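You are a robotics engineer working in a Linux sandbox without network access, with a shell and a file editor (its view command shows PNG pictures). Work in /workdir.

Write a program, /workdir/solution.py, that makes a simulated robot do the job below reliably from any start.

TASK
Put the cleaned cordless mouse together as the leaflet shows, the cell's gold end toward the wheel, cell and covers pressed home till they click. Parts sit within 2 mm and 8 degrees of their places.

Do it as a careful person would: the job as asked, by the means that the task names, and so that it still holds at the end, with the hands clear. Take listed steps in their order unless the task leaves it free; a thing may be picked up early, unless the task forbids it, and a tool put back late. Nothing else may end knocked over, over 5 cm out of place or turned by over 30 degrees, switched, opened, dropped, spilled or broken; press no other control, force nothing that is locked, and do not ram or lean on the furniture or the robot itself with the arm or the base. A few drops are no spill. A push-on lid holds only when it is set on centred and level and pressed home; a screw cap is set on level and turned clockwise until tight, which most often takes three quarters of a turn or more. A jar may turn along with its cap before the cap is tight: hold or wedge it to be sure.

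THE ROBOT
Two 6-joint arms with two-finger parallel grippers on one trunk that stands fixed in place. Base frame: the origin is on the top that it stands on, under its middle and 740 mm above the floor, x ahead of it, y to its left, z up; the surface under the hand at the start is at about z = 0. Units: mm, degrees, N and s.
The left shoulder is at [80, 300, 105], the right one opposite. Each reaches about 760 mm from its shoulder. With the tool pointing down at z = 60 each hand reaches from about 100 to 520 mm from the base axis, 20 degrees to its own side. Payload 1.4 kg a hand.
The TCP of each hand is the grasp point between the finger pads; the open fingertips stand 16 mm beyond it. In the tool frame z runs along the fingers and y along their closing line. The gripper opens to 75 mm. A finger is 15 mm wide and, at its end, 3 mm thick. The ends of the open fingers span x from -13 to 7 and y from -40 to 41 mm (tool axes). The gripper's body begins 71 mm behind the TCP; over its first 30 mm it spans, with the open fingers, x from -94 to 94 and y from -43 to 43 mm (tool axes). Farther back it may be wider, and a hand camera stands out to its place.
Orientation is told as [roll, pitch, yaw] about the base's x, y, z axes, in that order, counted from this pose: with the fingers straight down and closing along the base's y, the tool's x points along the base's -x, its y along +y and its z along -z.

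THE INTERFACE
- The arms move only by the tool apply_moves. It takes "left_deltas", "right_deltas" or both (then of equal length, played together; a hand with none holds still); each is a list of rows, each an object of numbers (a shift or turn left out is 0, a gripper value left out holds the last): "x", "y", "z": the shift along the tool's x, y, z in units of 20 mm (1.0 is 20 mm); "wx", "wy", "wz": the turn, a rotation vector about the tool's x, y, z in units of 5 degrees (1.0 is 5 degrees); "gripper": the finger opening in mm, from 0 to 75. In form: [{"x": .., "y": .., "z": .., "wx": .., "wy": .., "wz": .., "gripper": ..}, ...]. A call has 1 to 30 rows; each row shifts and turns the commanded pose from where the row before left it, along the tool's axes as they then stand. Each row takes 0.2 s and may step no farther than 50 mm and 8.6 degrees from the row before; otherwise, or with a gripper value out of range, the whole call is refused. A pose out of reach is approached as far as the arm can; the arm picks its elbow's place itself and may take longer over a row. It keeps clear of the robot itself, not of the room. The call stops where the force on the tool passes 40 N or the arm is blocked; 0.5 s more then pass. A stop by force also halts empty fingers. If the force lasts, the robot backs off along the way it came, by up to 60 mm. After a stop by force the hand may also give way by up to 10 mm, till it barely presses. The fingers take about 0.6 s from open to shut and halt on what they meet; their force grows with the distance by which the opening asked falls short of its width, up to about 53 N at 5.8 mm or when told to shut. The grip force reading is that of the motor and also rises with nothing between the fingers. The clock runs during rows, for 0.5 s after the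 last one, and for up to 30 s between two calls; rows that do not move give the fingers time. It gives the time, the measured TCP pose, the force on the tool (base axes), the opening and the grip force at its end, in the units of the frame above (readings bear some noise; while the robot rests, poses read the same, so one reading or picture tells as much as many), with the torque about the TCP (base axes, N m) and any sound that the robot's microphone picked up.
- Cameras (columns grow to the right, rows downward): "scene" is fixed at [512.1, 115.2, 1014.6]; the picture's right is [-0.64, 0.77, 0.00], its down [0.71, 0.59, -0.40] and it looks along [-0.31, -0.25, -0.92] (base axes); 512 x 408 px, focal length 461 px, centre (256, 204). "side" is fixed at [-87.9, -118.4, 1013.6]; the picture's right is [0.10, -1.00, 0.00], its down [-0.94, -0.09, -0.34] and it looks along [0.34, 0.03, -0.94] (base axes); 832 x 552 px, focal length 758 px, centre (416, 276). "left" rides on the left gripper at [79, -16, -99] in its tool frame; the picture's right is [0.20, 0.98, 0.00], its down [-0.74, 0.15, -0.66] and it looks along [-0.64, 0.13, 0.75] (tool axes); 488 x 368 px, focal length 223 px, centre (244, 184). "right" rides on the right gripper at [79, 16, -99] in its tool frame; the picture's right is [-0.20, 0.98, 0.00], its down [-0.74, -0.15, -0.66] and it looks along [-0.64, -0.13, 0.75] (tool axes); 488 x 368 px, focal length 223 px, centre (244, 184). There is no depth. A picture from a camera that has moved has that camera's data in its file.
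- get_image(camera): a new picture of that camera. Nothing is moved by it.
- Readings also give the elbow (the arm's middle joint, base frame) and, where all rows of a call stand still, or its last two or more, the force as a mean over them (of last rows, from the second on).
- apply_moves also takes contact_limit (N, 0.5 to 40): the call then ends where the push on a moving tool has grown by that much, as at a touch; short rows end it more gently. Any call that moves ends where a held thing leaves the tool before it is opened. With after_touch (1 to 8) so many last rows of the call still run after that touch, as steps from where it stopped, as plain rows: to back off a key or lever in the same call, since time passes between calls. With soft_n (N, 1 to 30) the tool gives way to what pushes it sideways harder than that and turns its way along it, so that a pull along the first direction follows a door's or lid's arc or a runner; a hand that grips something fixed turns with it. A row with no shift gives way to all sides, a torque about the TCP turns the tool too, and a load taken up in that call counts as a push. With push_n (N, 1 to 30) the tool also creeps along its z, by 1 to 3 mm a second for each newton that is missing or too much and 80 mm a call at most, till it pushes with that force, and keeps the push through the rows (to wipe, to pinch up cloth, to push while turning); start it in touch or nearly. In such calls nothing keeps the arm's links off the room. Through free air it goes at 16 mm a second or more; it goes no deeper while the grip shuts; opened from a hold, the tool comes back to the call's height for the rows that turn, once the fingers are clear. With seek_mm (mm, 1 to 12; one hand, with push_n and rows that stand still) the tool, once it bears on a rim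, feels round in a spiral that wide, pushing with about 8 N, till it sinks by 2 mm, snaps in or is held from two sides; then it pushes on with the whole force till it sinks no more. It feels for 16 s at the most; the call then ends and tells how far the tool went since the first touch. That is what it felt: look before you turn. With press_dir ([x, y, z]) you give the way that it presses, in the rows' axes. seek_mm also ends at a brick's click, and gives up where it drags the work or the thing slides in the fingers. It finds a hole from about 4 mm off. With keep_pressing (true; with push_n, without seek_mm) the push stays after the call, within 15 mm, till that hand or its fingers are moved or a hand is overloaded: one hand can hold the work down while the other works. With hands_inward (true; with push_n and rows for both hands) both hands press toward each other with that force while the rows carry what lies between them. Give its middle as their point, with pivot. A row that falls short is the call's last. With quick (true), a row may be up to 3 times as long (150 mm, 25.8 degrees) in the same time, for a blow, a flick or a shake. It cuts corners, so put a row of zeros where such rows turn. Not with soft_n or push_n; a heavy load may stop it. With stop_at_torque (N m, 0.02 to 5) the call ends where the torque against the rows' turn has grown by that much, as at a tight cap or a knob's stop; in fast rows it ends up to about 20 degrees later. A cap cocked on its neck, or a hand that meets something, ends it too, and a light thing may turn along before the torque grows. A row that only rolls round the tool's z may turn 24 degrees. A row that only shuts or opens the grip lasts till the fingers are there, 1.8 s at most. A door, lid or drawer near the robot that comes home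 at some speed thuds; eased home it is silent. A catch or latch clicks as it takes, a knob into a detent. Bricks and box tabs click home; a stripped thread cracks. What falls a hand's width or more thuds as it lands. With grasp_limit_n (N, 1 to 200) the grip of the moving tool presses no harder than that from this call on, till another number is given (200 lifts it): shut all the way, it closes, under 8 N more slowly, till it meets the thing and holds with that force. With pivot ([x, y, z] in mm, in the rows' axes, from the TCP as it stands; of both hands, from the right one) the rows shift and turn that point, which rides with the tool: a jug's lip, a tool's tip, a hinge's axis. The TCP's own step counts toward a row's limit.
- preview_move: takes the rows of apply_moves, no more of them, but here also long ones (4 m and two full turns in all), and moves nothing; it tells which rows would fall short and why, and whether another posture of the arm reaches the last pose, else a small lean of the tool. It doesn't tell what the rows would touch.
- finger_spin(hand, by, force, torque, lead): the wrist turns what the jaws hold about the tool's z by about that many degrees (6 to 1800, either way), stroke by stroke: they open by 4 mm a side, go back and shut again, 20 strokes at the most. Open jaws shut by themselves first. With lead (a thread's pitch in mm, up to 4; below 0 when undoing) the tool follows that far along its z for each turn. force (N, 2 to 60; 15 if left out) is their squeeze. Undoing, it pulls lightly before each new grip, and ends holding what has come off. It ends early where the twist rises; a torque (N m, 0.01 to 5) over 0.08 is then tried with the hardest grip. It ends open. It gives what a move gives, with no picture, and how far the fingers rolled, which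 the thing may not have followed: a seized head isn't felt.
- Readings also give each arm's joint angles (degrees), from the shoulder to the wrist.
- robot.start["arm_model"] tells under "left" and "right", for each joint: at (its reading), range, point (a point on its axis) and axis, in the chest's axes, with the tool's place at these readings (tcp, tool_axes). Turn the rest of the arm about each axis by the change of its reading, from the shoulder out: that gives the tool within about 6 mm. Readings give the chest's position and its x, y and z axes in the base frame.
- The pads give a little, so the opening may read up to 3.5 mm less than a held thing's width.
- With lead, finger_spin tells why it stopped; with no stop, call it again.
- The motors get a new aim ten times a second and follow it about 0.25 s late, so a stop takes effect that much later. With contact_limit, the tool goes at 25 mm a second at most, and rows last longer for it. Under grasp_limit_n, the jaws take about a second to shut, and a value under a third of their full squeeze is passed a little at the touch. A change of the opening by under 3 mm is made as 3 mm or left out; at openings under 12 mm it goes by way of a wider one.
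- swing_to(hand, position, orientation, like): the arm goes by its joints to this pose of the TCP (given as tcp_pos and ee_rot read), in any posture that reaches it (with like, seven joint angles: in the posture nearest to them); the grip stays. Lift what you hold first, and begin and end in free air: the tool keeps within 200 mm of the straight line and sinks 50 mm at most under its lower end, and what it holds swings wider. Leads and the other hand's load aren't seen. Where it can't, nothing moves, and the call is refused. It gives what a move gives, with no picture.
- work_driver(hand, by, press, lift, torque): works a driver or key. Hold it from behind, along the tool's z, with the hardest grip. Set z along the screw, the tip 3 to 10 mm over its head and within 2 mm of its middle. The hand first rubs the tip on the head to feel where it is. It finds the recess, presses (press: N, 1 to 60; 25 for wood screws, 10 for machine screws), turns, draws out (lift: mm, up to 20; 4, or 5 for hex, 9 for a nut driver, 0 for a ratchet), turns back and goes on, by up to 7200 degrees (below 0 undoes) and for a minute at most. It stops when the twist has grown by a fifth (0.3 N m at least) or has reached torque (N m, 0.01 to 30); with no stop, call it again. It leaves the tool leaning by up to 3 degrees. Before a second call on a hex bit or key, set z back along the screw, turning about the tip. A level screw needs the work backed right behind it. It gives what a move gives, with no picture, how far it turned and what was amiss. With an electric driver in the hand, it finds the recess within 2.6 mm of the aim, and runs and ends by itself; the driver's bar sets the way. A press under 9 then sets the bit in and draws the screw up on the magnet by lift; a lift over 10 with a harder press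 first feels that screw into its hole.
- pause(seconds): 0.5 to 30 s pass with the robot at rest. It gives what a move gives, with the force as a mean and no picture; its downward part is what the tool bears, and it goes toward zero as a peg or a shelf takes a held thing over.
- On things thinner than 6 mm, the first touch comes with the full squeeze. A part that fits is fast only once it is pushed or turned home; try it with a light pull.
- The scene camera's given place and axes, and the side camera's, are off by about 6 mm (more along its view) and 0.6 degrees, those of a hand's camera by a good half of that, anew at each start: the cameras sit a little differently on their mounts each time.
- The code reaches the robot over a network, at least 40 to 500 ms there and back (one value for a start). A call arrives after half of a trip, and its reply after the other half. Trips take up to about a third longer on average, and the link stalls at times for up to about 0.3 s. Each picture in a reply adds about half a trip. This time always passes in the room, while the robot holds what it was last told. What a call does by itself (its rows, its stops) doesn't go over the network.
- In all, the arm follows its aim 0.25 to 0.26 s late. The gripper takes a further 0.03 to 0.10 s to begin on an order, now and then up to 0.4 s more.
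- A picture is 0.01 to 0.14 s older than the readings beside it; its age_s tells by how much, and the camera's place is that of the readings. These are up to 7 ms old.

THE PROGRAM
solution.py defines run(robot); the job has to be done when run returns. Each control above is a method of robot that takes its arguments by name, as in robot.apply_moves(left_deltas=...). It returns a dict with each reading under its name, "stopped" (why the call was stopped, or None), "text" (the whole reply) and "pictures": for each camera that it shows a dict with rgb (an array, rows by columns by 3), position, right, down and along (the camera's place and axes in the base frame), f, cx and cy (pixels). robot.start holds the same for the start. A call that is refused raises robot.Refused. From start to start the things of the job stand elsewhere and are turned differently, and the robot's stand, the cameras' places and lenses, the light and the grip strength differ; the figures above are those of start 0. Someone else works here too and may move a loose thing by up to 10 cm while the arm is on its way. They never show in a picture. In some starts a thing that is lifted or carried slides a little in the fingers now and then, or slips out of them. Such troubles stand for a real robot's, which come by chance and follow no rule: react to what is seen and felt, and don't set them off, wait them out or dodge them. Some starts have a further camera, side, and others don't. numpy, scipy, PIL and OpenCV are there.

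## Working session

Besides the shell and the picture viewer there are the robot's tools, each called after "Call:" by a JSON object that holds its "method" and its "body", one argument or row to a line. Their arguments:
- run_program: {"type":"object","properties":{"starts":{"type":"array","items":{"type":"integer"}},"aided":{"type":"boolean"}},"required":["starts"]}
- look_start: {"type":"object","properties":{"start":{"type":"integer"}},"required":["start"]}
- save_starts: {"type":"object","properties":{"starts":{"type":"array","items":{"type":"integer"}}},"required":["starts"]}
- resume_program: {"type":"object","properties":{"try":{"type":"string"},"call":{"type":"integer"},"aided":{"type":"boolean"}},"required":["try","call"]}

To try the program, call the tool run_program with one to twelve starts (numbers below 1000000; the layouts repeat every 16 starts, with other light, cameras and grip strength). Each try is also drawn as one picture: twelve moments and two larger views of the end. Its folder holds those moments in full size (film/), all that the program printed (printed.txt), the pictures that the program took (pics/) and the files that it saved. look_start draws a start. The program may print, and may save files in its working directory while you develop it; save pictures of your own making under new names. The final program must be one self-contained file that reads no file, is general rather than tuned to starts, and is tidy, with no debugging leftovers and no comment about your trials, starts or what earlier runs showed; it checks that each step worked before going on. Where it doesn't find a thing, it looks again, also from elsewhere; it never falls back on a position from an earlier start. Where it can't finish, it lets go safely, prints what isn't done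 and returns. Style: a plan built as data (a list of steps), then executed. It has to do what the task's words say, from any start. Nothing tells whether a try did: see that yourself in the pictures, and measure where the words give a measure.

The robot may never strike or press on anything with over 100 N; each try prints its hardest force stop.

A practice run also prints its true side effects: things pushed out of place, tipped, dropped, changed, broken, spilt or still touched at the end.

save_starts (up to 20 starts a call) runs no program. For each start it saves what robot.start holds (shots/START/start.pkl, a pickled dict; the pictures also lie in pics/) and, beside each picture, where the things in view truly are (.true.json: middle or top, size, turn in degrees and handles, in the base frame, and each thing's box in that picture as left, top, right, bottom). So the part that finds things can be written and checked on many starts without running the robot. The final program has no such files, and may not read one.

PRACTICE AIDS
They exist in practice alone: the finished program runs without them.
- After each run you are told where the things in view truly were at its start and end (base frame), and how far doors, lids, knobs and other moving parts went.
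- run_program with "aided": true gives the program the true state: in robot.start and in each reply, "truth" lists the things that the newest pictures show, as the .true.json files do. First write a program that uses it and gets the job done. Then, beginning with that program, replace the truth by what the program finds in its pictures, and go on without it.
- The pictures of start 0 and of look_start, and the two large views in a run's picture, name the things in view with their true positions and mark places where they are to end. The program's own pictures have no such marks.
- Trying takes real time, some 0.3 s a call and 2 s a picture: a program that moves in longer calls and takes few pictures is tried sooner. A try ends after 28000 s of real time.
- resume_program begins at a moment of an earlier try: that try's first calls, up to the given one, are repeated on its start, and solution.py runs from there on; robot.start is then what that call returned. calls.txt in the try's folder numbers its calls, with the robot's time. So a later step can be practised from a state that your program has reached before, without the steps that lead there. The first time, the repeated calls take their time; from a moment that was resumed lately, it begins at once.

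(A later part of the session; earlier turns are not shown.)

```bash
cd /workdir/dev; ls -la; cat build.sh; wc -l p*.py; cat t_plan.py
```

```text
total 2320
drwxr-xr-x 3 agent agent    4096 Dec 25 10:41 .
drwxr-xr-x 8 agent agent    4096 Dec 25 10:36 ..
-rw-r--r-- 1 agent agent    2733 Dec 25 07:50 board3.pkl
-rwxr-xr-x 1 agent agent     212 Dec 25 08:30 build.sh
-rw-r--r-- 1 agent agent    2900 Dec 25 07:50 button3.pkl
-rw-r--r-- 1 agent agent    2993 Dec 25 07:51 button4.pkl
-rw-r--r-- 1 agent agent    3172 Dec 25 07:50 cell3.pkl
-rw-r--r-- 1 agent agent    3189 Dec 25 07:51 cell4.pkl
-rw-r--r-- 1 agent agent    1457 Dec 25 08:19 dv.py
-rw-r--r-- 1 agent agent    1162 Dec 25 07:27 e1.py
-rw-r--r-- 1 agent agent    1146 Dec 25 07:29 e2.py
-rw-r--r-- 1 agent agent    1314 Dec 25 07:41 e3.py
-rw-r--r-- 1 agent agent    1411 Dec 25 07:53 e4.py
-rw-r--r-- 1 agent agent     990 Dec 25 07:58 e5.py
-rw-r--r-- 1 agent agent    1907 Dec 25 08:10 e6.py
-rw-r--r-- 1 agent agent    1709 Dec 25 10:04 e7.py
-rw-r--r-- 1 agent agent    1265 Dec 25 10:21 e8.py
-rw-r--r-- 1 agent agent   12002 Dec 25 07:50 eng.py
-rw-r--r-- 1 agent agent   23734 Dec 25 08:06 finger.pkl
-rw-r--r-- 1 agent agent    4397 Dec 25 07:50 fit_all.py
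-rw-r--r-- 1 agent agent    2126 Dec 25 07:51 fit_b.py
-rw-r--r-- 1 agent agent    5059 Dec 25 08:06 fit_f.py
-rw-r--r-- 1 agent agent    1678 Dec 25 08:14 fit_g.py
-rw-r--r-- 1 agent agent    1743 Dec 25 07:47 fit_shell.py
-rw-r--r-- 1 agent agent     629 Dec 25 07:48 fs2.py
-rw-r--r-- 1 agent agent     965 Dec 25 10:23 g_fit.py
-rw-r--r-- 1 agent agent    2354 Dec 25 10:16 g_fit2.py
-rw-r--r-- 1 agent agent    1210 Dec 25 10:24 g_fit3.py
-rw-r--r-- 1 agent agent    1144 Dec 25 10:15 g_load.py
-rw-r--r-- 1 agent agent    1993 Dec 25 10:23 g_scan.py
-rw-r--r-- 1 agent agent  352117 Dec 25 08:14 guard1.pkl
-rw-r--r-- 1 agent agent    5587 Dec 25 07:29 lib0.py
-rw-r--r-- 1 agent agent     985 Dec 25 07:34 mont.py
-rw-r--r-- 1 agent agent     760 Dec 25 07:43 mont2.py
drwxr-xr-x 2 agent agent    4096 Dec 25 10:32 old
-rw-r--r-- 1 agent agent    2423 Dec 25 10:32 p1_geometry.py
-rw-r--r-- 1 agent agent   11728 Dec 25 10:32 p2_models.py
-rw-r--r-- 1 agent agent   18973 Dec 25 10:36 p3_vision.py
-rw-r--r-- 1 agent agent   16601 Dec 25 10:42 p4_arm.py
-rw-r--r-- 1 agent agent   37754 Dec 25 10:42 p5_job.py
-rw-r--r-- 1 agent agent    1818 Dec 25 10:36 p9_dev.py
-rw-r--r-- 1 agent agent    3060 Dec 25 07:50 palm3.pkl
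-rw-r--r-- 1 agent agent    3065 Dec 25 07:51 palm4.pkl
-rw-r--r-- 1 agent agent     270 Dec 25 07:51 s.txt
-rw-r--r-- 1 agent agent    3191 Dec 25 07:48 shell.pkl
-rw-r--r-- 1 agent agent    3668 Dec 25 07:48 shell2.pkl
-rw-r--r-- 1 agent agent    4546 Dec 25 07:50 shell3.pkl
-rw-r--r-- 1 agent agent    1218 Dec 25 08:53 show.py
-rw-r--r-- 1 agent agent     732 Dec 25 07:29 t1.py
-rw-r--r-- 1 agent agent     753 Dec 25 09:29 t_a.py
-rw-r--r-- 1 agent agent     546 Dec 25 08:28 t_cal.py
-rw-r--r-- 1 agent agent     960 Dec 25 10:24 t_cal2.py
-rw-r--r-- 1 agent agent     831 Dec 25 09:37 t_cell.py
-rw-r--r-- 1 agent agent     942 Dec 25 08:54 t_depth.py
-rw-r--r-- 1 agent agent     471 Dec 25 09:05 t_eval.py
-rw-r--r-- 1 agent agent     897 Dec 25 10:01 t_mount.py
-rw-r--r-- 1 agent agent    4102 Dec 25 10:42 t_plan.py
-rw-r--r-- 1 agent agent     739 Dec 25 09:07 t_scene.py
-rw-r--r-- 1 agent agent     321 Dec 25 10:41 t_x.py
-rw-r--r-- 1 agent agent 1649174 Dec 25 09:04 tones.pkl
-rw-r--r-- 1 agent agent    1496 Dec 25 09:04 tones.py
-rw-r--r-- 1 agent agent    3167 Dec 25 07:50 wheel3.pkl
#!/bin/bash
cd /workdir/dev; cat p1_geometry.py p2_models.py p3_vision.py p4_arm.py p5_job.py p9_dev.py > ../solution.py; python3 -m py_compile ../solution.py && rm -rf ../__pycache__; wc -l ../solution.py; date
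   91 p1_geometry.py
  221 p2_models.py
  311 p3_vision.py
  313 p4_arm.py
  737 p5_job.py
   36 p9_dev.py
 1709 total
"""offline planner test: t_plan.py layouts [seed: move one thing at random]"""
import sys
from dv import *
OUT=[]
def note(*a,**k):
    if a[0] in('go to',): OUT.append(f"{a[1][:3]}:{a[2][0]}{a[3]:+d}/{a[4]}/{a[5]}={a[6]:.0f}")
    if a[0]=='set down': OUT.append('DOWN<%.0f %.0f %.0f>'%(a[2][0,3],a[2][1,3],yaw_of(a[2])))
    if a[0]=='TROUBLE': OUT.append('TROUBLE '+str(a[1]))
    if a[0]=='bring': OUT.append('(%.0f/%.0f)'%a[2:])
exec(open('p4_arm.py').read()); exec(open('p5_job.py').read())
rng=np.random.default_rng()
def play(self,aims):
    self.joints=np.array(aims[-1]); self.reading=self.aim=self.tool=self.chain(self.joints)[0]
Arm.play=play; Arm.find_mount=lambda s,p:np.eye(4)
def follow(self,path,touching=False): self.parked=False; self.play(path)
Arm.follow=follow
def allows(self,*paths,play=3): return min(self.own_room(j,self.opening) for p in paths for j in p)>min(0,self.own_room(self.joints,self.opening)-1) and self.own_room(paths[-1][-1],self.opening)>play-2
Arm.allows=allows
def fingers(self,o,s=200): self.opening=o
Arm.fingers=fingers; Arm.regain=lambda s:s.rise(40)
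class Fake(Bench):
    def survey(self,name=None):
        for a in self.arms: self.park(a)
        self.places.update(self.true)
        pts=[apply(p,lattice(np.linspace(*self.parts[n].bounds.points[[0,-1],0],9),np.linspace(*self.parts[n].bounds.points[[0,-1],1],15),[0]).reshape(-1,3))[:,:2] for n,p in self.true.items()]
        self.taken=np.vstack(pts+self.fixed)
    def take(self,part,costs):
        way=self.go_to(part,costs); arm=way.arm
        if not arm.reaches(self.locate(part.name)@part.hold(way)): self.shun(); return None
        arm.follow(arm.line(self.locate(part.name)@part.hold(way)))
        self.taken=self.taken_but_for(part); self.places.pop(part.name); self.true.pop(part.name)
        arm.held,arm.grip=part,part.hold(way); arm.in_hand=inverse(arm.grip); arm.opening=part.width; arm.rise(30); return way
    def set_down(self,arm,places):
        n=arm.held.name; Bench.set_down(self,arm,places); self.true[n]=self.places[n]
    def spot(self,arm,thing): return Body(thing.model,self.places[thing.name])
    def feel(self,*a): pass
    def fit(self,name):
        way=self.bring(name); m,seat=self.carry(way); arm=way.arm; arm.follow(arm.line(m.pose@seat@inverse(arm.in_hand))); self.let_go(arm); self.lies_inside(name,seat)
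for n in eval(sys.argv[1]):
    s=pickle.load(open(f'../shots/{n}/start.pkl','rb')); T=truth(n); R=type('R',(),dict(start=s,Refused=KeyboardInterrupt)); t0=time.time()
    B=Fake(R); B.leaflet=find_leaflet(Shot(s['pictures']['scene'])); B.true={}
    B.fixed=[apply(flat(*t['centre'],t['yaw']),lattice(np.linspace(-.5,.5,9)*t['size'][0],np.linspace(-.5,.5,15)*t['size'][1],[0]).reshape(-1,3))[:,:2] for t in T.values() if t['name'] in('cell rest','wheel holder')]
    for p in PARTS: t=T[TN[p.name.replace('mouse','bottom shell')]]; B.true[p.name]=flat(*t['centre'][:2],p.rest,t['yaw'])
    if 'f' in sys.argv: B.parts['wheel']=FALLEN_WHEEL; B.true['wheel']=FALLEN_WHEEL.on_table(B.true['wheel'])
    OUT.clear(); ATTEMPTS=3; who=rng.choice([p.name for p in PARTS])
    for step,name in [(Fake.set_out,'mouse')]+[(Fake.fit,p.name) for p in PARTS[1:]]:
        if 'r' in sys.argv and name==who:
            thing=rng.choice([name,name,'mouse'])
            for k in range(200):
                a=rng.uniform(0,7); p=shift(*rng.uniform(60,100)*np.array([np.cos(a),np.sin(a)]))@B.true[thing]@turn(z=rng.uniform(-30,30)); xy=p[:2,3]; r=B.parts[thing].radius
                if xy[0]>50 and abs(xy[1])<400 and length(xy)>75+r/2 and length(abs(xy)-(60,300))>62+r and apply(inverse(B.leaflet[0].pose),p[:3,3])[0]<-30-r and all(length(xy-q[:2,3])>r+B.parts[m].radius+25 for m,q in B.true.items() if m!=thing): break
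            else: p=B.true[thing]
            B.true[thing]=p; B.places.clear(); B.survey(); OUT.append(f'MOVED {thing} <{p[0,3]:.0f} {p[1,3]:.0f} {yaw_of(p):.0f}>')
        if B.carry_out(step,name): OUT.append('FAILED'); break
    if 'q' not in sys.argv or any('TROUBLE' in o for o in OUT): print(n,*OUT,'%.0fs'%(time.time()-t0),flush=True)
```

```bash
cd /workdir/dev; cat p1*.py p2*.py
```

```text
"""Puts a cordless mouse together: board, wheel, cell, button cover and palm cover into the shell.

The scene camera tells roughly where the parts lie. A hand's camera then fits a model of each part
to its picture, and the arm is corrected until the part in the fingers is over its seat. Lengths
are in mm, angles in degrees, forces in N.
"""
import itertools
from collections import Counter, namedtuple
from dataclasses import dataclass, replace

import cv2
import numpy as np
from scipy.spatial import ConvexHull, cKDTree
from scipy.spatial.transform import Rotation


class Trouble(Exception):
    """A step went wrong in a way that another attempt may put right."""


# ---------------------------------------------------------------- poses (4 x 4 matrices)

def pose(rotation=np.eye(3), position=(0, 0, 0)):
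    matrix = np.eye(4)
    matrix[:3, :3], matrix[:3, 3] = rotation, position
    return matrix


def turn(x=0, y=0, z=0):
    """The pose that is turned by this rotation vector."""
    return pose(cv2.Rodrigues(np.radians(np.array([x, y, z], float)))[0])


def shift(x=0, y=0, z=0):
    return pose(position=(x, y, z))


def flat(x, y, z, yaw):
    return shift(x, y, z) @ turn(z=yaw)


def inverse(matrix):
    return pose(matrix[:3, :3].T, -matrix[:3, :3].T @ matrix[:3, 3])


def apply(matrix, points):
    return np.asarray(points, float) @ matrix[:3, :3].T + matrix[:3, 3]


def twist(step):
    return shift(*step[:3]) @ turn(*step[3:])


def untwist(matrix):
    return np.r_[matrix[:3, 3], Rotation.from_matrix(matrix[:3, :3]).as_rotvec(degrees=True)]


def gap(start, end):
    """Shift and rotation vector from one pose to another, along the base's axes."""
    return np.r_[end[:3, 3] - start[:3, 3], untwist(end @ inverse(start))[3:]]


def yaw_of(matrix):
    return np.degrees(np.arctan2(matrix[1, 0] - matrix[0, 1], matrix[0, 0] + matrix[1, 1]))


def pitch_of(tool):
    """By how much a hand is tipped about its fingers' closing line; the camera's side up is positive."""
    return np.degrees(np.arctan2(tool[2, 0], -tool[2, 2]))


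def levelled(place):
    return flat(*place[:3, 3], yaw_of(place))


def wrap(angle):
    return (angle + 180) % 360 - 180


def length(vectors):
    return np.linalg.norm(vectors, axis=-1)


def unit(vectors):
    return vectors / np.maximum(length(vectors), 1e-9)[..., None]


def lattice(*axes):
    return np.stack(np.meshgrid(*axes), -1).astype(float)


# ---------------------------------------------------------------- shapes

TABLE, SHELL, BLACK, FINGER, WHITE, CIRCUIT, GOLD, BLUE, RED, STEEL, GREY, BRIGHT = range(12)


class Model:
    """A solid made of convex pieces, each given as (corners, stuff)."""

    def __init__(self, pieces):
        self.pieces = pieces
        points, planes, edges, owners = [], [], [], []
        for number, (corners, _) in enumerate(pieces):
            hull = ConvexHull(corners)
            faces, face = np.unique(hull.equations.round(4), axis=0, return_inverse=True)
            face = face.ravel() + len(planes)
            for i, (triangle, beside) in enumerate(zip(hull.simplices + len(points), hull.neighbors)):
                edges += [(triangle[k - 1], triangle[k - 2], face[i], face[j])
                          for k, j in enumerate(beside) if j > i and face[i] != face[j]]
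            owners += [number] * len(faces)
            points += list(hull.points)
            planes += list(faces)
        self.points, self.planes, self.edges, self.owners = map(np.array, (points, planes, edges, owners))
        self.stuffs = np.array([stuff for _, stuff in pieces])
        self.sharp = (self.planes[self.edges[:, 2], :3] * self.planes[self.edges[:, 3], :3]).sum(1) < 0.85

    def heights(self, eye):
        """How far the eye stands in front of each face."""
        return self.planes[:, :3] @ eye + self.planes[:, 3]

    def cast(self, eye, rays):
        """For each ray, one over the depth at which it meets the solid (0: never) and the stuff there."""
        heights = self.heights(eye)
        heights[abs(heights) < 1e-6] = -1e-6
        scaled = (-self.planes[:, :3] / heights[:, None]).astype(np.float32)
        entry, leave = np.zeros((2, len(self.pieces), len(rays)), np.float32)
        for bound, faces, extreme in ((entry, heights > 0, np.minimum), (leave, heights < 0, np.maximum)):
            pieces, first = np.unique(self.owners[faces], return_index=True)
            bound[pieces] = extreme.reduceat(rays.astype(np.float32) @ scaled[faces].T, first, axis=1).T
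        nearness = np.where(entry > np.maximum(leave, 0), entry, 0)
        return nearness.max(0), self.stuffs[nearness.argmax(0)]


def box(xs, ys, zs):
    return list(itertools.product(xs, ys, zs))


def lathe(axis, profile, at=(0, 0, 0), sides=24):
    """A round solid about the x, y or z axis, from pairs of radius and place along that axis."""
    angles = np.linspace(0, 2 * np.pi, sides, endpoint=False)
    ring = np.c_[np.cos(angles), np.sin(angles)]
    return np.vstack([np.insert(radius * ring, axis, along, axis=1) for radius, along in profile]) + at


def outline(inset, z, count=49):
    """The mouse's oval outline; the first half of its points goes round the front."""
    angles = np.linspace(0, 2 * np.pi, count)
    ring = np.c_[np.cos(angles), np.sin(angles)]
    ring /= (abs(ring) ** 2.6).sum(1, keepdims=True) ** (1 / 2.6)
    return np.c_[ring * (27 - inset, 54 - inset), np.full(count, z)]


def wall(corners, sections, stuff):
    rings = [outline(inset, z) for inset, z in corners]
    return [(np.vstack([ring[k:k + 2] for ring in rings]), stuff) for k in range(sections)]


def mirrored(pieces):
    return pieces + [(np.multiply(corners, (-1, 1, 1)), stuff) for corners, stuff in pieces]


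def moved(pieces, place):
    return [(apply(place, corners), stuff) for corners, stuff in pieces]


def shell_pieces():
    return [(np.vstack([outline(1, 0), outline(0, 1.5), outline(0, 5)]), SHELL),
            *wall([(2.5, 4.9), (4.5, 9.9), (4.65, 9.9), (4.65, 4.9)], 48, SHELL),
            *mirrored([(lathe(2, [(1.5, 1), (1.5, 9.5), (0.5, 12.2)], (10, 12, 0), 12), SHELL),
                       (box((7.55, 10), (-5, -1), (5, 15.3)), SHELL),
                       (box((7.55, 10), (-40, -36), (5, 15.3)), SHELL)]),
            (box((-4.5, 4.5), (6, 7), (5, 18.9)), GOLD),
            (box((-4.5, 4.5), (-48.3, -47.5), (5, 18.9)), STEEL),
            (box((11.9, 18.1), (-8.8, -7.4), (5, 5.1)), WHITE),
            (box((14.3, 15.7), (-11.2, -5), (5, 5.1)), WHITE),
            (box((12, 17.8), (-31.8, -29), (5, 5.1)), WHITE)]


def board_pieces():
    horns = [(box((4.6, 7.9), (inner, outer), (11.9, 13.7)) + box((6, 7.9), (flare, outer), (16,)), WHITE)
             for inner, flare, outer in ((2.05, 0, -1.5), (5.95, 8, 9.5))]
    return [(box((-15, 15), (-15, 15), (0, 1.45)), CIRCUIT),
            (box((-4, 4), (-14, -9.2), (1.45, 3.6)), BLACK),
            *mirrored([(lathe(2, [(4.3, 1.45), (4.3, 1.5)], (10, -10, 0)), WHITE),
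                       (lathe(2, [(2.15, 1.45), (2.15, 1.55)], (10, -10, 0)), CIRCUIT),
                       (box((4.6, 7.9), (-1.5, 9.5), (1.45, 11.9)), WHITE), *horns,
                       (box((9.35, 14.5), (1, 13), (1.45, 7.2)), BLACK),
                       (box((10.8, 13.2), (8.8, 10.4), (7.2, 7.9)), RED)])]


def wheel_pieces():
    return [(lathe(0, [(10.8, -3.5), (12, -2), (12, 2), (10.8, 3.5)], sides=36), BLACK),
            (lathe(0, [(8.5, -3.6), (8.5, 3.6)]), WHITE),
            (lathe(0, [(1.5, -8.5), (1.5, 8.5)], sides=16), WHITE)]


def cell_pieces():
    return [(lathe(1, [(7.15, -25), (7.15, 9.2)], sides=32), BLUE),
            (lathe(1, [(7.15, 9.2), (7.15, 24)], sides=32), GOLD),
            (lathe(1, [(2.4, 24), (2.4, 25.2)], sides=16), STEEL)]


def button_cover_pieces():
    def half_width(y):
        return 27 * (1 - (y / 54) ** 2.6) ** (1 / 2.6)

    def roof(x, y):
        ridge = (12.8 + 2.2 * y / 54) * (1 - y / 54)
        return x, y, 16.6 + ridge * max(1 - (abs(x) / half_width(y)) ** 2.44, 0) ** 0.48

    rows = 54 * np.sin(np.linspace(0, 1.44, 13))
    button = [roof(5.3 + (half_width(y) - 5.3) * part, y)
              for y in rows for part in (0, 0.3, 0.55, 0.72, 0.85, 0.94, 0.985, 1)]
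    strips = [([roof(x, y) for x in (-5.3, 5.3) for y in ends] + box((-5.3, 5.3), ends, (16.6,)), GREY)
              for ends in ((0, 13), (39.5, 53.6))]
    pieces = (wall([(0, 0), (2, 0), (0, 16.6), (2, 16.6)], 24, BLACK) + strips
              + mirrored([(button + box((5.3,), rows, (16.6,)), BLACK)]))
    return moved(pieces, shift(y=-26.9))


def palm_cover_pieces():
    rim = outline(0, 0)[:25]
    lengthwise = (rim[:, 1] / 54) ** 2
    dome = [np.c_[rim[:, :2] * size, 17 + 12.1 * ((1 - lengthwise) * (1 - size ** 2.74) ** 0.55
                                                  + lengthwise * (1 - size ** 3.3) ** 0.58)]
            for size in (1, 0.985, 0.95, 0.89, 0.8, 0.68, 0.52, 0.3, 0)]
    pieces = wall([(0, 0), (2, 0), (0, 17), (2, 17)], 24, RED) + [(np.vstack(dome), RED)]
    return moved(pieces, flat(0, 26.9, 0, 180))


def finger_model(opening, last=-56):
    """Both fingers in the tool's frame, from their tips back to the given z."""
    sections = [box((-3.5, 5.7), (0.1, 2.3), (14.9,)), box((-5.8, 6.7), (0.1, 2.8), (13.4,)),
                box((-17.5, 6.7), (0.1, 5.1), (0.2,)), box((-29, 6.7), (0.9, 7.4), (-12.7,)),
                box((-17.6 + 0.9 * last, 6.7), (0.1 - 0.06 * last, 2.1 - 0.42 * last), (last,))]
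    finger = moved([(sum(sections[:4], []), FINGER), (sum(sections[3:], []), FINGER)], shift(y=opening / 2))
    return Model(finger + [(corners * (1, -1, 1), stuff) for corners, stuff in finger])


DOWN = np.diag([-1.0, 1.0, -1.0, 1.0])   # the tool with its fingers straight down
FINGERTIPS = np.array([1.0, 0.0, 15.0])  # the middle of the fingers' end in the tool's frame
LEAFLET = Model([(box((0, 193), (-210, 210), (0,)) + box((135,), (-210, 210), (265,)), WHITE)])

# A way to hold a part: the camera toward its nose (side 1) or tail (-1), the hand tipped about the
# fingers' closing line by pitch, and that line turned out of square by slant.
Way = namedtuple('Way', 'arm side pitch slant')


@dataclass(eq=False)
class Part:
    """A part as it lies on the table. The fingers close along its x axis; its nose is at +y."""
    name: str
    model: Model
    rest: float                     # height of its origin over the table
    seats: list                     # its poses in the shell, any of which will do
    grip: tuple                     # where the fingertips go
    width: float                    # between the fingers
    squeeze: float
    way_in: tuple = ()              # stations down to the seat: offset along y, height, allowed error
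    pitches: tuple = (-11, 0, 11)   # the hand's least, best and greatest pitch at the seat
    view: float = 0                 # how much better its seat is seen from the nose than from the tail
    slants: tuple = (0,)            # how far out of square it may be taken, if only to be laid elsewhere
    slack: float = 13               # by how much the fingers open to let it go
    thumb: float = None             # if it clicks home: the fingers' opening for pressing on its top
    spin: int = None                # the axis about which it looks the same

    def __post_init__(self):
        self.clicks = self.thumb is not None
        low, high = self.model.points.min(0), self.model.points.max(0)
        self.top, self.bounds = high[2], Model([(box(*zip(low, high)), BLACK)])
        self.radius = np.sqrt(ConvexHull(self.model.points[:, :2]).volume / np.pi)
        rays = lattice(np.arange(-60, 60), np.arange(-60, 60), [-1000]).reshape(-1, 3)
        nearness, stuffs = self.model.cast(np.array([0, 0, 1000]), rays)
        self.mix = np.bincount(stuffs[nearness > 0], minlength=BRIGHT + 1) / (nearness > 0).sum()

    def spread(self, *values):
        """Uncertainties of its pose, less the turn that cannot be seen."""
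        return np.where(np.arange(-3, 3) == (np.nan if self.spin is None else self.spin), 0.01, values)

    def hold(self, way):
        """The tool's pose in the part's frame."""
        slope = np.sin(np.radians(way.pitch))
        lead = max(12 * slope, 6 * slope) * way.side
        return (flat(*self.grip, way.slant) @ flat(0, lead, 5.5 * abs(slope), -90 * way.side)
                @ DOWN @ turn(y=way.pitch) @ shift(*-FINGERTIPS))

    def opening(self, way):
        """How far the fingers open to come down round the part."""
        slant = np.radians(abs(way.slant))
        return min(75, (self.width + 14 * np.sin(slant)) / np.cos(slant) + 17)

    def on_table(self, place):
        return flat(*place[:2, 3], self.rest, yaw_of(place))


MOUSE = Part('mouse', Model(shell_pieces()), 0, [], (0, -4, 2), 54, 20)
BOARD = Part('board', Model(board_pieces()), 0, [shift(0, 22, 5)], (0, 4, 11.5), 15.8, 18,
             ((2.2, 21, 1.2), (0.6, 10.5, 0.6)), (-11, 10, 21), view=-6, slants=(0, 18, -18))
WHEEL = Part('wheel', Model(wheel_pieces()), 12, [flat(0, 26, 18.5, yaw) for yaw in (0, 180)], (0, 0, 4.8), 7, 18,
             ((0, 18.5, 0.7),), (-11, 10, 21), slants=(0, 20, -20), spin=0)
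CELL = Part('cell', Model(cell_pieces()), 7.25, [shift(0, -20.8, 13)], (0, 0, -3.8), 14.5, 30,
            ((0, 17, 0.6),), (-6, 19, 21), view=6, slants=(0, 20, -20, 40, -40), thumb=0, spin=1)
BUTTON_COVER = Part('button cover', Model(button_cover_pieces()), 0, [shift(0, 27, 5)], (0, -15, 7), 54, 25,
                    ((0, 26, 2.5), (0.2, 9, 0.7)), view=-40, thumb=22)
PALM_COVER = Part('palm cover', Model(palm_cover_pieces()), 0, [shift(0, -27, 5)], (0, 15, 7), 54, 25,
                  ((-4, 33, 2), (-1, 9, 0.7)), view=40, thumb=22)
# A wheel that has fallen over leans on its axle. It is taken by its rim and tipped upright.
FALLEN_WHEEL = Part('wheel', Model(moved(wheel_pieces(), turn(x=28) @ turn(y=-90))), 8.2,
                    [flat(0, 26, 18.5, yaw) @ turn(x=90 - 28) for yaw in (90, -90)], (0, 0, -6), 24, 18,
                    ((0, 18.5, 0.7),), (-36, 28, 36), slack=7)
PARTS = (MOUSE, BOARD, WHEEL, CELL, BUTTON_COVER, PALM_COVER)
OTHER_LIES = (FALLEN_WHEEL,)
```

```bash
cd /workdir/dev; cat p3*.py
```

```text
# ---------------------------------------------------------------- seeing

# Each stuff's tone: brightness, red over green and blue over green, as logarithms relative to the
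# table in the same picture. Rows: stuff, mean tone, spread.
TONES = [(TABLE, (-.3, 0, -.01), (.42, .06, .05)), (SHELL, (-.8, .23, .15), (.45, .09, .07)),
         (SHELL, (-2, .17, .1), (.5, .12, .1)), (BLACK, (-1.15, .21, .11), (.4, .11, .09)),
         (BLACK, (-2.2, .15, .05), (.5, .15, .13)), (FINGER, (-1.35, .18, .06), (.38, .11, .08)),
         (WHITE, (0, .26, .08), (.45, .09, .07)), (WHITE, (-.8, .22, .03), (.35, .08, .06)),
         (CIRCUIT, (-.85, -.12, -.12), (.4, .2, .14)), (CIRCUIT, (-1.9, -.25, -.22), (.5, .2, .15)),
         (GOLD, (-.6, .47, -.7), (.6, .15, .3)), (GOLD, (-1.9, .2, -.6), (.4, .2, .3)),
         (BLUE, (-1.3, -.06, .6), (.8, .2, .25)), (RED, (-.8, 1.25, .08), (.6, .45, .13)),
         (STEEL, (-.5, .24, .1), (.7, .12, .12)), (GREY, (-.65, .23, .15), (.45, .09, .07)),
         (BRIGHT, (0, .2, .1), (.4, .5, .4))]
COLOURS = np.array([(118, 160, 136), (72, 77, 77), (45, 49, 47), (36, 42, 37), (170, 175, 160), (50, 80, 58),
                    (150, 126, 45), (33, 50, 85), (140, 40, 37), (105, 108, 100), (78, 84, 83),
                    (140, 160, 145)], float)
SHADES = np.array([(1 / 3, 1, 0), (1 / 3, -1, -1.5), (1 / 3, 0, 1.5)])  # colour to lightness and two hues
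LOOKS = COLOURS / COLOURS[TABLE] @ SHADES
BLUR = 0.4  # pixels by which an outline may look wider or narrower than it is
WORK_X, WORK_Y = np.arange(-20, 560, 2.0), np.arange(-490, 490, 2.0)  # the stretch of table that is searched


@dataclass(eq=False)
class Body:
    """A model at a pose, with the pose that is expected of it and by how much it may differ."""
    model: Model
    pose: np.ndarray
    spread: np.ndarray = None
    expected: np.ndarray = None
    fit: float = 0.0        # the share of its edges that the picture bears out


Match = namedtuple('Match', 'score body part')
NO_MATCH = Match(0.0, None, None)


def best_of(matches):
    return max(matches, key=lambda match: match.score, default=NO_MATCH)


class Shot:
    """A picture, its camera's pose, and the known bodies that stand in the way."""

    def __init__(self, picture, camera=None, blockers=(), background=TABLE):
        self.rgb = picture['rgb'].astype(np.float32)
        self.focal, self.centre = picture['f'], np.array([picture['cx'], picture['cy']]) - 0.5
        self.camera = self.told_camera(picture) if camera is None else camera
        self.blockers, self.background = list(blockers), background
        self.table = self.table_colour()
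        self.agreement = self.agreements(cv2.GaussianBlur(self.rgb, (0, 0), 0.6))
        grey = cv2.GaussianBlur(self.rgb.mean(2), (0, 0), 0.7)
        contrast = abs(grey / (cv2.medianBlur(grey.astype(np.uint8), 25) + 1.0) - 1)
        self.occupied = np.maximum(1 - self.agreement[TABLE], np.clip(5 * contrast - 0.5, 0, 1)).astype(np.float32)
        self.shades = ((self.rgb + 4) / self.table @ SHADES).astype(np.float32)
        self.visible = np.ones(self.rgb.shape[:2], np.float32)
        for body in blockers:
            self.hide(body)

    @staticmethod
    def told_camera(picture):
        axes = np.array([picture['right'], picture['down'], picture['along']]).T
        return pose(Rotation.from_matrix(axes).as_matrix(), picture['position'])

    def table_colour(self):
        colours = cv2.blur(self.rgb, (5, 5))[::3, ::3].reshape(-1, 3) + 4
        red, blue = np.log(colours[:, ::2] / colours[:, 1:2]).T
        green = colours[(red < -0.17) & (red > -0.8) & (blue < 0.1) & (blue > -0.5) & (colours[:, 1] > 60)]
        if len(green) < 50:
            raise Trouble('the table is not in view')
        low, high = np.percentile(green[:, 1], [50, 90])
        return np.median(green[(green[:, 1] >= low) & (green[:, 1] <= high)], axis=0)

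    def tones(self, colours):
        red, green, blue = np.moveaxis(np.log((np.maximum(colours, 0) + 4) / self.table), -1, 0)
        return np.stack([(red + green + blue) / 3, red - green, blue - green], -1)

    def agreements(self, colours):
        """For each stuff, from 0 to 1, how well the colours agree with it."""
        tones = self.tones(colours)
        misfit = np.full((BRIGHT + 1,) + tones.shape[:-1], np.inf, np.float32)
        for stuff, mean, spread in TONES:
            misfit[stuff] = np.minimum(misfit[stuff], (((tones - mean) / spread) ** 2).sum(-1))
        return 1 / (1 + (np.maximum(misfit - 0.6 * misfit[:BRIGHT].min(0), 0) / 6) ** 2)

    def hide(self, body):
        for corners, _ in body.model.pieces:
            corners = apply(inverse(self.camera) @ body.pose, corners)
            if corners[:, 2].min() > 5:
                hull = cv2.convexHull(self.pixels(corners).round().astype(np.int32))
                cv2.fillConvexPoly(self.visible, hull, 0)

    def pixels(self, points):
        """Where points, given in the camera's frame, show in the picture."""
        return self.centre + self.focal * points[..., :2] / np.maximum(points[..., 2:], 1)

    def read(self, layer, points):
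        """The values of a layer of the picture at a grid of points in the base frame."""
        pixels = self.pixels(apply(inverse(self.camera), points))
        return cv2.remap(layer, pixels.astype(np.float32), None, cv2.INTER_LINEAR)

    def cast(self, bodies, pixels):
        rays = np.c_[(pixels - self.centre) / self.focal, np.ones(len(pixels))]
        nearness, stuffs = np.zeros(len(rays)), np.full(len(rays), self.background)
        for body in bodies:
            camera = inverse(body.pose) @ self.camera
            near, stuff = body.model.cast(camera[:3, 3], rays @ camera[:3, :3].T)
            nearness, stuffs = np.maximum(nearness, near), np.where(near > nearness, stuff, stuffs)
        return nearness, stuffs

    def slide(self, body, reach, others=()):
        """Shifts a body across the view, by up to reach, to where its colours agree best with the
        picture and the table shows all round it. Gives the agreement, from 0 to 1."""
        seen = inverse(self.camera) @ body.pose
        corners = self.pixels(apply(seen, body.model.points))
        step = max(np.ptp(corners, axis=0).max() / 44, 0.4)
        size = (np.ptp(corners, axis=0) / step).astype(int) + 9
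        origin = corners.min(0) - 4 * step
        grid = origin + step * lattice(range(size[0]), range(size[1]))
        nearness, stuffs = (layer.reshape(size[::-1]) for layer in self.cast([body], grid.reshape(-1, 2)))
        inside = nearness > 0
        around = (cv2.dilate(inside.astype(np.uint8), np.ones((7, 7))) > 0) & ~inside
        if others:
            near, stuff = (layer.reshape(size[::-1]) for layer in self.cast(others, grid.reshape(-1, 2)))
            inside, stuffs = inside & (near < nearness), np.where(near > nearness, stuff, stuffs)
        weights = np.where(inside, np.bincount(stuffs[inside], minlength=BRIGHT + 1)[stuffs] + 4.0, np.inf) ** -0.5
        weights = 0.65 * weights / max(weights.sum(), 1e-6) + 0.35 * around / max(around.sum(), 1)

        cells = int(reach * self.focal / max(seen[2, 3], 30) / step)
        window = origin + step * lattice(range(-cells, size[0] + cells), range(-cells, size[1] + cells))

        def correlate(layer, mask):
            layer = cv2.remap(layer, window.astype(np.float32), None, cv2.INTER_LINEAR)
            return cv2.matchTemplate(layer, mask.astype(np.float32), cv2.TM_CCORR)

        shown = correlate(self.visible, weights)
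        agreed = sum(correlate(self.agreement[stuff] * self.visible, weights * (stuffs == stuff))
                     for stuff in np.unique(stuffs)) / (0.85 * shown + 0.15)
        area = (inside | around) / max((inside | around).sum(), 1)
        look = cv2.GaussianBlur(LOOKS[stuffs], (0, 0), 0.5 / step)
        look -= (look * area[..., None]).sum((0, 1))
        shades, shown = self.shades * self.visible[..., None], correlate(self.visible, area) + 1e-3
        variance = correlate((self.shades * shades).sum(2), area) + correlate(self.visible, area * (look ** 2).sum(2))
        covariance = correlate(shades, look * area[..., None])
        for k in range(3):
            seen_sum, look_sum = correlate(shades[..., k], area), correlate(self.visible, area * look[..., k])
            variance -= (seen_sum ** 2 + look_sum ** 2) / shown
            covariance -= seen_sum * look_sum / shown
        alike = 2 * covariance / (variance + 0.003)
        scores = (agreed + alike) / 2
        _, best, _, at = cv2.minMaxLoc(scores)
        offset = (np.array(at) - cells) * step * seen[2, 3] / self.focal
        body.pose = shift(*self.camera[:3, :2] @ offset) @ body.pose
        return best

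    def edges(self, body, scene, creases):
        """Points on the body's edges that should show: in its own frame, as pixels, the way across
        the edge, the stuffs on the two sides, and the side (1, -1 or 0) on which the surface falls away."""
        model, seen = body.model, inverse(self.camera) @ body.pose
        one, other = (model.heights(inverse(seen)[:3, 3]) > 0)[model.edges[:, 2:].T]
        ends = model.points[model.edges[(one != other) | (one & other & model.sharp & creases), :2]]
        lines = np.diff(self.pixels(apply(seen, ends)), axis=1)[:, 0]
        reached = np.cumsum(length(lines))
        stops = np.arange(0.5, reached[-1], max(1, reached[-1] / 2500))
        which = np.searchsorted(reached, stops)
        left = ((reached[which] - stops) / length(lines)[which])[:, None]
        points = ends[which, 0] * left + ends[which, 1] * (1 - left)
        pixels, depth = self.pixels(apply(seen, points)), apply(seen, points)[:, 2]
        across = unit(lines[which, ::-1] * (1, -1))
        nearness, stuffs = (layer.reshape(4, -1) for layer in self.cast(
            scene, np.vstack([pixels + offset * across for offset in (-0.03, 0.03, -0.8, 0.8)])))
        depths = 1 / np.maximum(nearness[:2], 1e-6)
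        bend = abs(nearness[2:].sum(0) - nearness[:2].sum(0)) * depth * self.focal
        outward = np.sign(depths[1] - depths[0]) * (np.ptp(depths, axis=0) > 0.7)
        real = (stuffs[0] != stuffs[1]) | creases & ((outward != 0) | (bend > 0.4))
        keep = (real & (depths.max(0) > depth - 0.3) & (stuffs[:2] == stuffs[2:]).all(0)
                & (pixels > 3).all(1) & (pixels < np.subtract(self.rgb.shape[1::-1], 4)).all(1))
        return points[keep], pixels[keep], across[keep], stuffs[:2, keep], outward[keep]

    def offsets(self, pixels, across, stuffs, reach):
        """How far across each expected edge the picture has one between those stuffs, and how surely."""
        offsets = np.arange(-4 * reach - 8, 4 * reach + 9) / 4
        line = pixels[:, None] + across[:, None] * offsets[:, None]
        colours = sum(cv2.remap(self.rgb, (line + side * across[:, None, ::-1] * (1, -1)).astype(np.float32),
                                None, cv2.INTER_CUBIC, borderMode=cv2.BORDER_REPLICATE)
                      for side in (-0.7, 0, 0.7)) / 3
        rows, offsets = np.arange(len(pixels)), offsets[8:-8]
        before, after = self.agreements(colours)[stuffs, rows]
        agreed = np.maximum(before[:, :-16], before[:, 3:-13]) * np.maximum(after[:, 16:], after[:, 13:-3])
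        change = colours[:, 10:-6] - colours[:, 6:-10]
        contrast, strength = COLOURS[stuffs[1]] - COLOURS[stuffs[0]], length(change)
        faint = length(contrast) < 40
        right_way = faint[:, None] | ((unit(change) * unit(contrast)[:, None]).sum(-1) > -0.1)
        peaks = strength * right_way * (strength >= np.roll(strength, 1, 1)) * (strength > np.roll(strength, -1, 1))
        best = 1 + (np.sqrt(peaks) * agreed * np.exp(-(offsets / reach) ** 2 * 0.8))[:, 1:-1].argmax(1)
        left, middle, right = (strength[rows, best + k] for k in (-1, 0, 1))
        found = offsets[best] + np.clip(0.5 * (left - right) / np.minimum(left - 2 * middle + right, -1e-6), -1, 1) / 4
        return found, np.clip((peaks[rows, best] - 5) / 25, 0, 1) * agreed[rows, best] * np.where(faint, 0.5, 1), faint

    def fit(self, bodies, reaches=(4, 3, 2, 1.5, 1.5)):
        """Adjusts the bodies' poses until their edges lie on the picture's."""
        for body in bodies:
            body.expected = body.pose if body.expected is None else body.expected
        for reach, body in itertools.product(reaches, bodies):
            points, pixels, across, stuffs, outward = self.edges(body, bodies + self.blockers, reach < 3)
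            if len(points) < 12:
                body.fit = 0.0
                continue
            found, sure, faint = self.offsets(pixels, across, stuffs, reach)
            seen = inverse(self.camera) @ body.pose
            spots = apply(seen, points)
            slope = np.c_[across, -(across * spots[:, :2]).sum(1) / spots[:, 2]] * self.focal / spots[:, 2:]
            slope = slope @ seen[:3, :3]
            slopes = np.c_[slope, np.radians(np.cross(points, slope)), outward]
            prior, back = np.r_[body.spread, BLUR] ** -2.0, np.r_[untwist(inverse(body.pose) @ body.expected), 0]
            step = np.zeros(7)
            for scale in np.maximum(0.3, reach / 3 * 0.7 ** np.arange(6)):
                weights = sure / (1 + ((found - slopes @ step) / scale) ** 2) ** 2 / scale ** 2 / 3
                information = slopes.T @ (slopes * weights[:, None]) + np.diag(prior)
                step = np.linalg.solve(information, slopes.T @ (weights * found) + prior * back)
            body.pose = body.pose @ twist(step[:6])
            borne_out = (abs(found - slopes @ step) < 0.7) & (sure > 0.1)
            body.fit = (borne_out & ~faint).sum() / ((~faint).sum() + 5)

    def spots(self, part, count):
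        """The places on the table that look most like a lone thing of the part's size and colours."""
        grid = lattice(WORK_X, WORK_Y, [part.rest + part.top / 2])[:, :, 0]
        size = part.radius / (WORK_X[1] - WORK_X[0])
        radii = length(lattice(*[np.arange(-int(2.2 * size), int(2.2 * size) + 1)] * 2)) / size

        def mean(layer, region):
            return cv2.filter2D(self.read(layer * self.occupied * self.visible, grid), -1, region / region.sum())

        scores = sum(share * np.minimum(mean(self.agreement[stuff], radii < 0.9) / share ** 0.5, 1)
                     for stuff, share in enumerate(part.mix) if share > 0.02)
        scores = scores - 1.2 * mean(1, (radii > 1.5) & (radii < 2.2))
        scores = cv2.GaussianBlur(scores, (0, 0), 0.2 * size)
        peaks = (scores == cv2.dilate(scores, np.ones((int(size) * 2 + 1,) * 2))) & (scores > 0.1)
        return grid[peaks][np.argsort(-scores[peaks])[:count], :2]

    def find(self, part, spots, tilt=2):
        """The best match for the part lying at one of these spots."""
        trials = []
        for x, y in spots:
            bodies = [Body(part.model, flat(x, y, part.rest, yaw)) for yaw in range(0, 360, 15)]
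            scores = np.array([self.slide(body, 8 + part.radius / 2) for body in bodies])
            peaks = (scores >= np.roll(scores, 1)) & (scores >= np.roll(scores, -1))
            trials += [Match(scores[k], bodies[k], part) for k in np.flatnonzero(peaks)]
        least = max(best_of(trials).score - 0.15, 0.45)
        return best_of(self.refine(part, trial.body, part.spread(8, 8, 5, tilt, tilt, 10), (4, 3, 2, 1.5, 1.5))
                       for trial in sorted(trials, key=lambda trial: -trial.score)[:5] if trial.score > least)

    def find_near(self, part, place):
        """The best match for the part lying at about this pose."""
        bodies = [Body(part.model, place @ turn(z=yaw)) for yaw in (-15, -7, 0, 7, 15)]
        body = max(bodies, key=lambda body: self.slide(body, 35))
        return self.refine(part, body, part.spread(8, 8, 8, 3, 3, 10), (6, 4, 3, 2, 1.5, 1.5))

    def refine(self, part, body, spread, reaches):
        """Fits a body that lies on the right line of sight, from several depths if the camera is near."""
        sight, best = body.pose[:3, 3] - self.camera[:3, 3], NO_MATCH
        resting = shift(*sight * (part.rest - body.pose[2, 3]) / sight[2]) @ body.pose
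        for depth in (0, -11, 11, -22) if length(sight) < 400 else (0,):
            trial = Body(part.model, shift(*unit(sight) * depth) @ resting, spread)
            self.slide(trial, 5)
            self.fit([trial], reaches)
            best = best_of([best, Match(self.rate(trial), trial, part)])
            if best.score > 0.76:
                break
        return best

    def rate(self, body, others=()):
        """How well the picture bears out a fitted body's colours and edges, from 0 to 1."""
        return 0.7 * self.slide(body, 0, others) + 0.3 * body.fit

    def absorb(self, body):
        """Wherever a known body shows as it should, it counts from now on as bare table."""
        corners = self.pixels(apply(inverse(self.camera) @ body.pose, body.model.points))
        low, high = np.clip([corners.min(0), corners.max(0) + 2], 0, self.rgb.shape[1::-1]).astype(int)
        pixels = lattice(range(low[0], high[0]), range(low[1], high[1])).reshape(-1, 2)
        stuffs, (columns, rows) = self.cast([body], pixels)[1], pixels.astype(int).T
        borne_out = np.zeros_like(self.visible)
        borne_out[rows, columns] = self.agreement[stuffs, rows, columns] * (stuffs != TABLE)
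        borne_out = cv2.morphologyEx(borne_out, cv2.MORPH_CLOSE, np.ones((3, 3)))
        self.agreement *= 1 - 0.7 * borne_out
        self.agreement[TABLE] = np.maximum(self.agreement[TABLE], borne_out)
        self.occupied *= 1 - borne_out
        self.shades += 0.7 * borne_out[..., None] * (LOOKS[TABLE] - self.shades).astype(np.float32)
        self.blockers.append(body)


def find_leaflet(shot):
    """The leaflet's stand, found by its foot and its lower sides: a list of that body, or an empty one."""
    def edge_points(inset):
        up = np.linspace(15, 110, 6)
        foot = [(inset * 0.45 if inset > 0 else inset, y, max(inset, 0) * 0.89) for y in np.linspace(-195, 195, 22)]
        return np.array(foot + [(0.45 * s, side * (210 - inset), 0.89 * s) for s in up for side in (-1, 1)])

    paper = cv2.dilate(shot.agreement[WHITE] * (1 - shot.agreement[TABLE]), np.ones((3, 3)))

    def search(xs, ys, yaws, inset):
        places = lattice(xs, ys, [0]).reshape(-1, 1, 3)
        scores = [sum(shot.read(layer, places + apply(turn(z=yaw), edge_points(side * inset))).mean(1)
                      for layer, side in ((paper, 1), (shot.agreement[TABLE], -1))) / 2 for yaw in yaws]
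        k, i = np.unravel_index(np.argmax(scores), np.shape(scores))
        return scores[k][i], places[i, 0, 0], places[i, 0, 1], yaws[k]

    _, x, y, yaw = search(np.arange(320, 700, 10), np.arange(-420, 420, 14), np.arange(-48, 49, 4), 14)
    score, x, y, yaw = search(x + np.arange(-20, 21, 2), y + np.arange(-20, 21, 3), yaw + np.arange(-5, 6), 4)
    return [Body(LEAFLET, flat(x, y, 0, yaw))] if score > 0.7 else []
```

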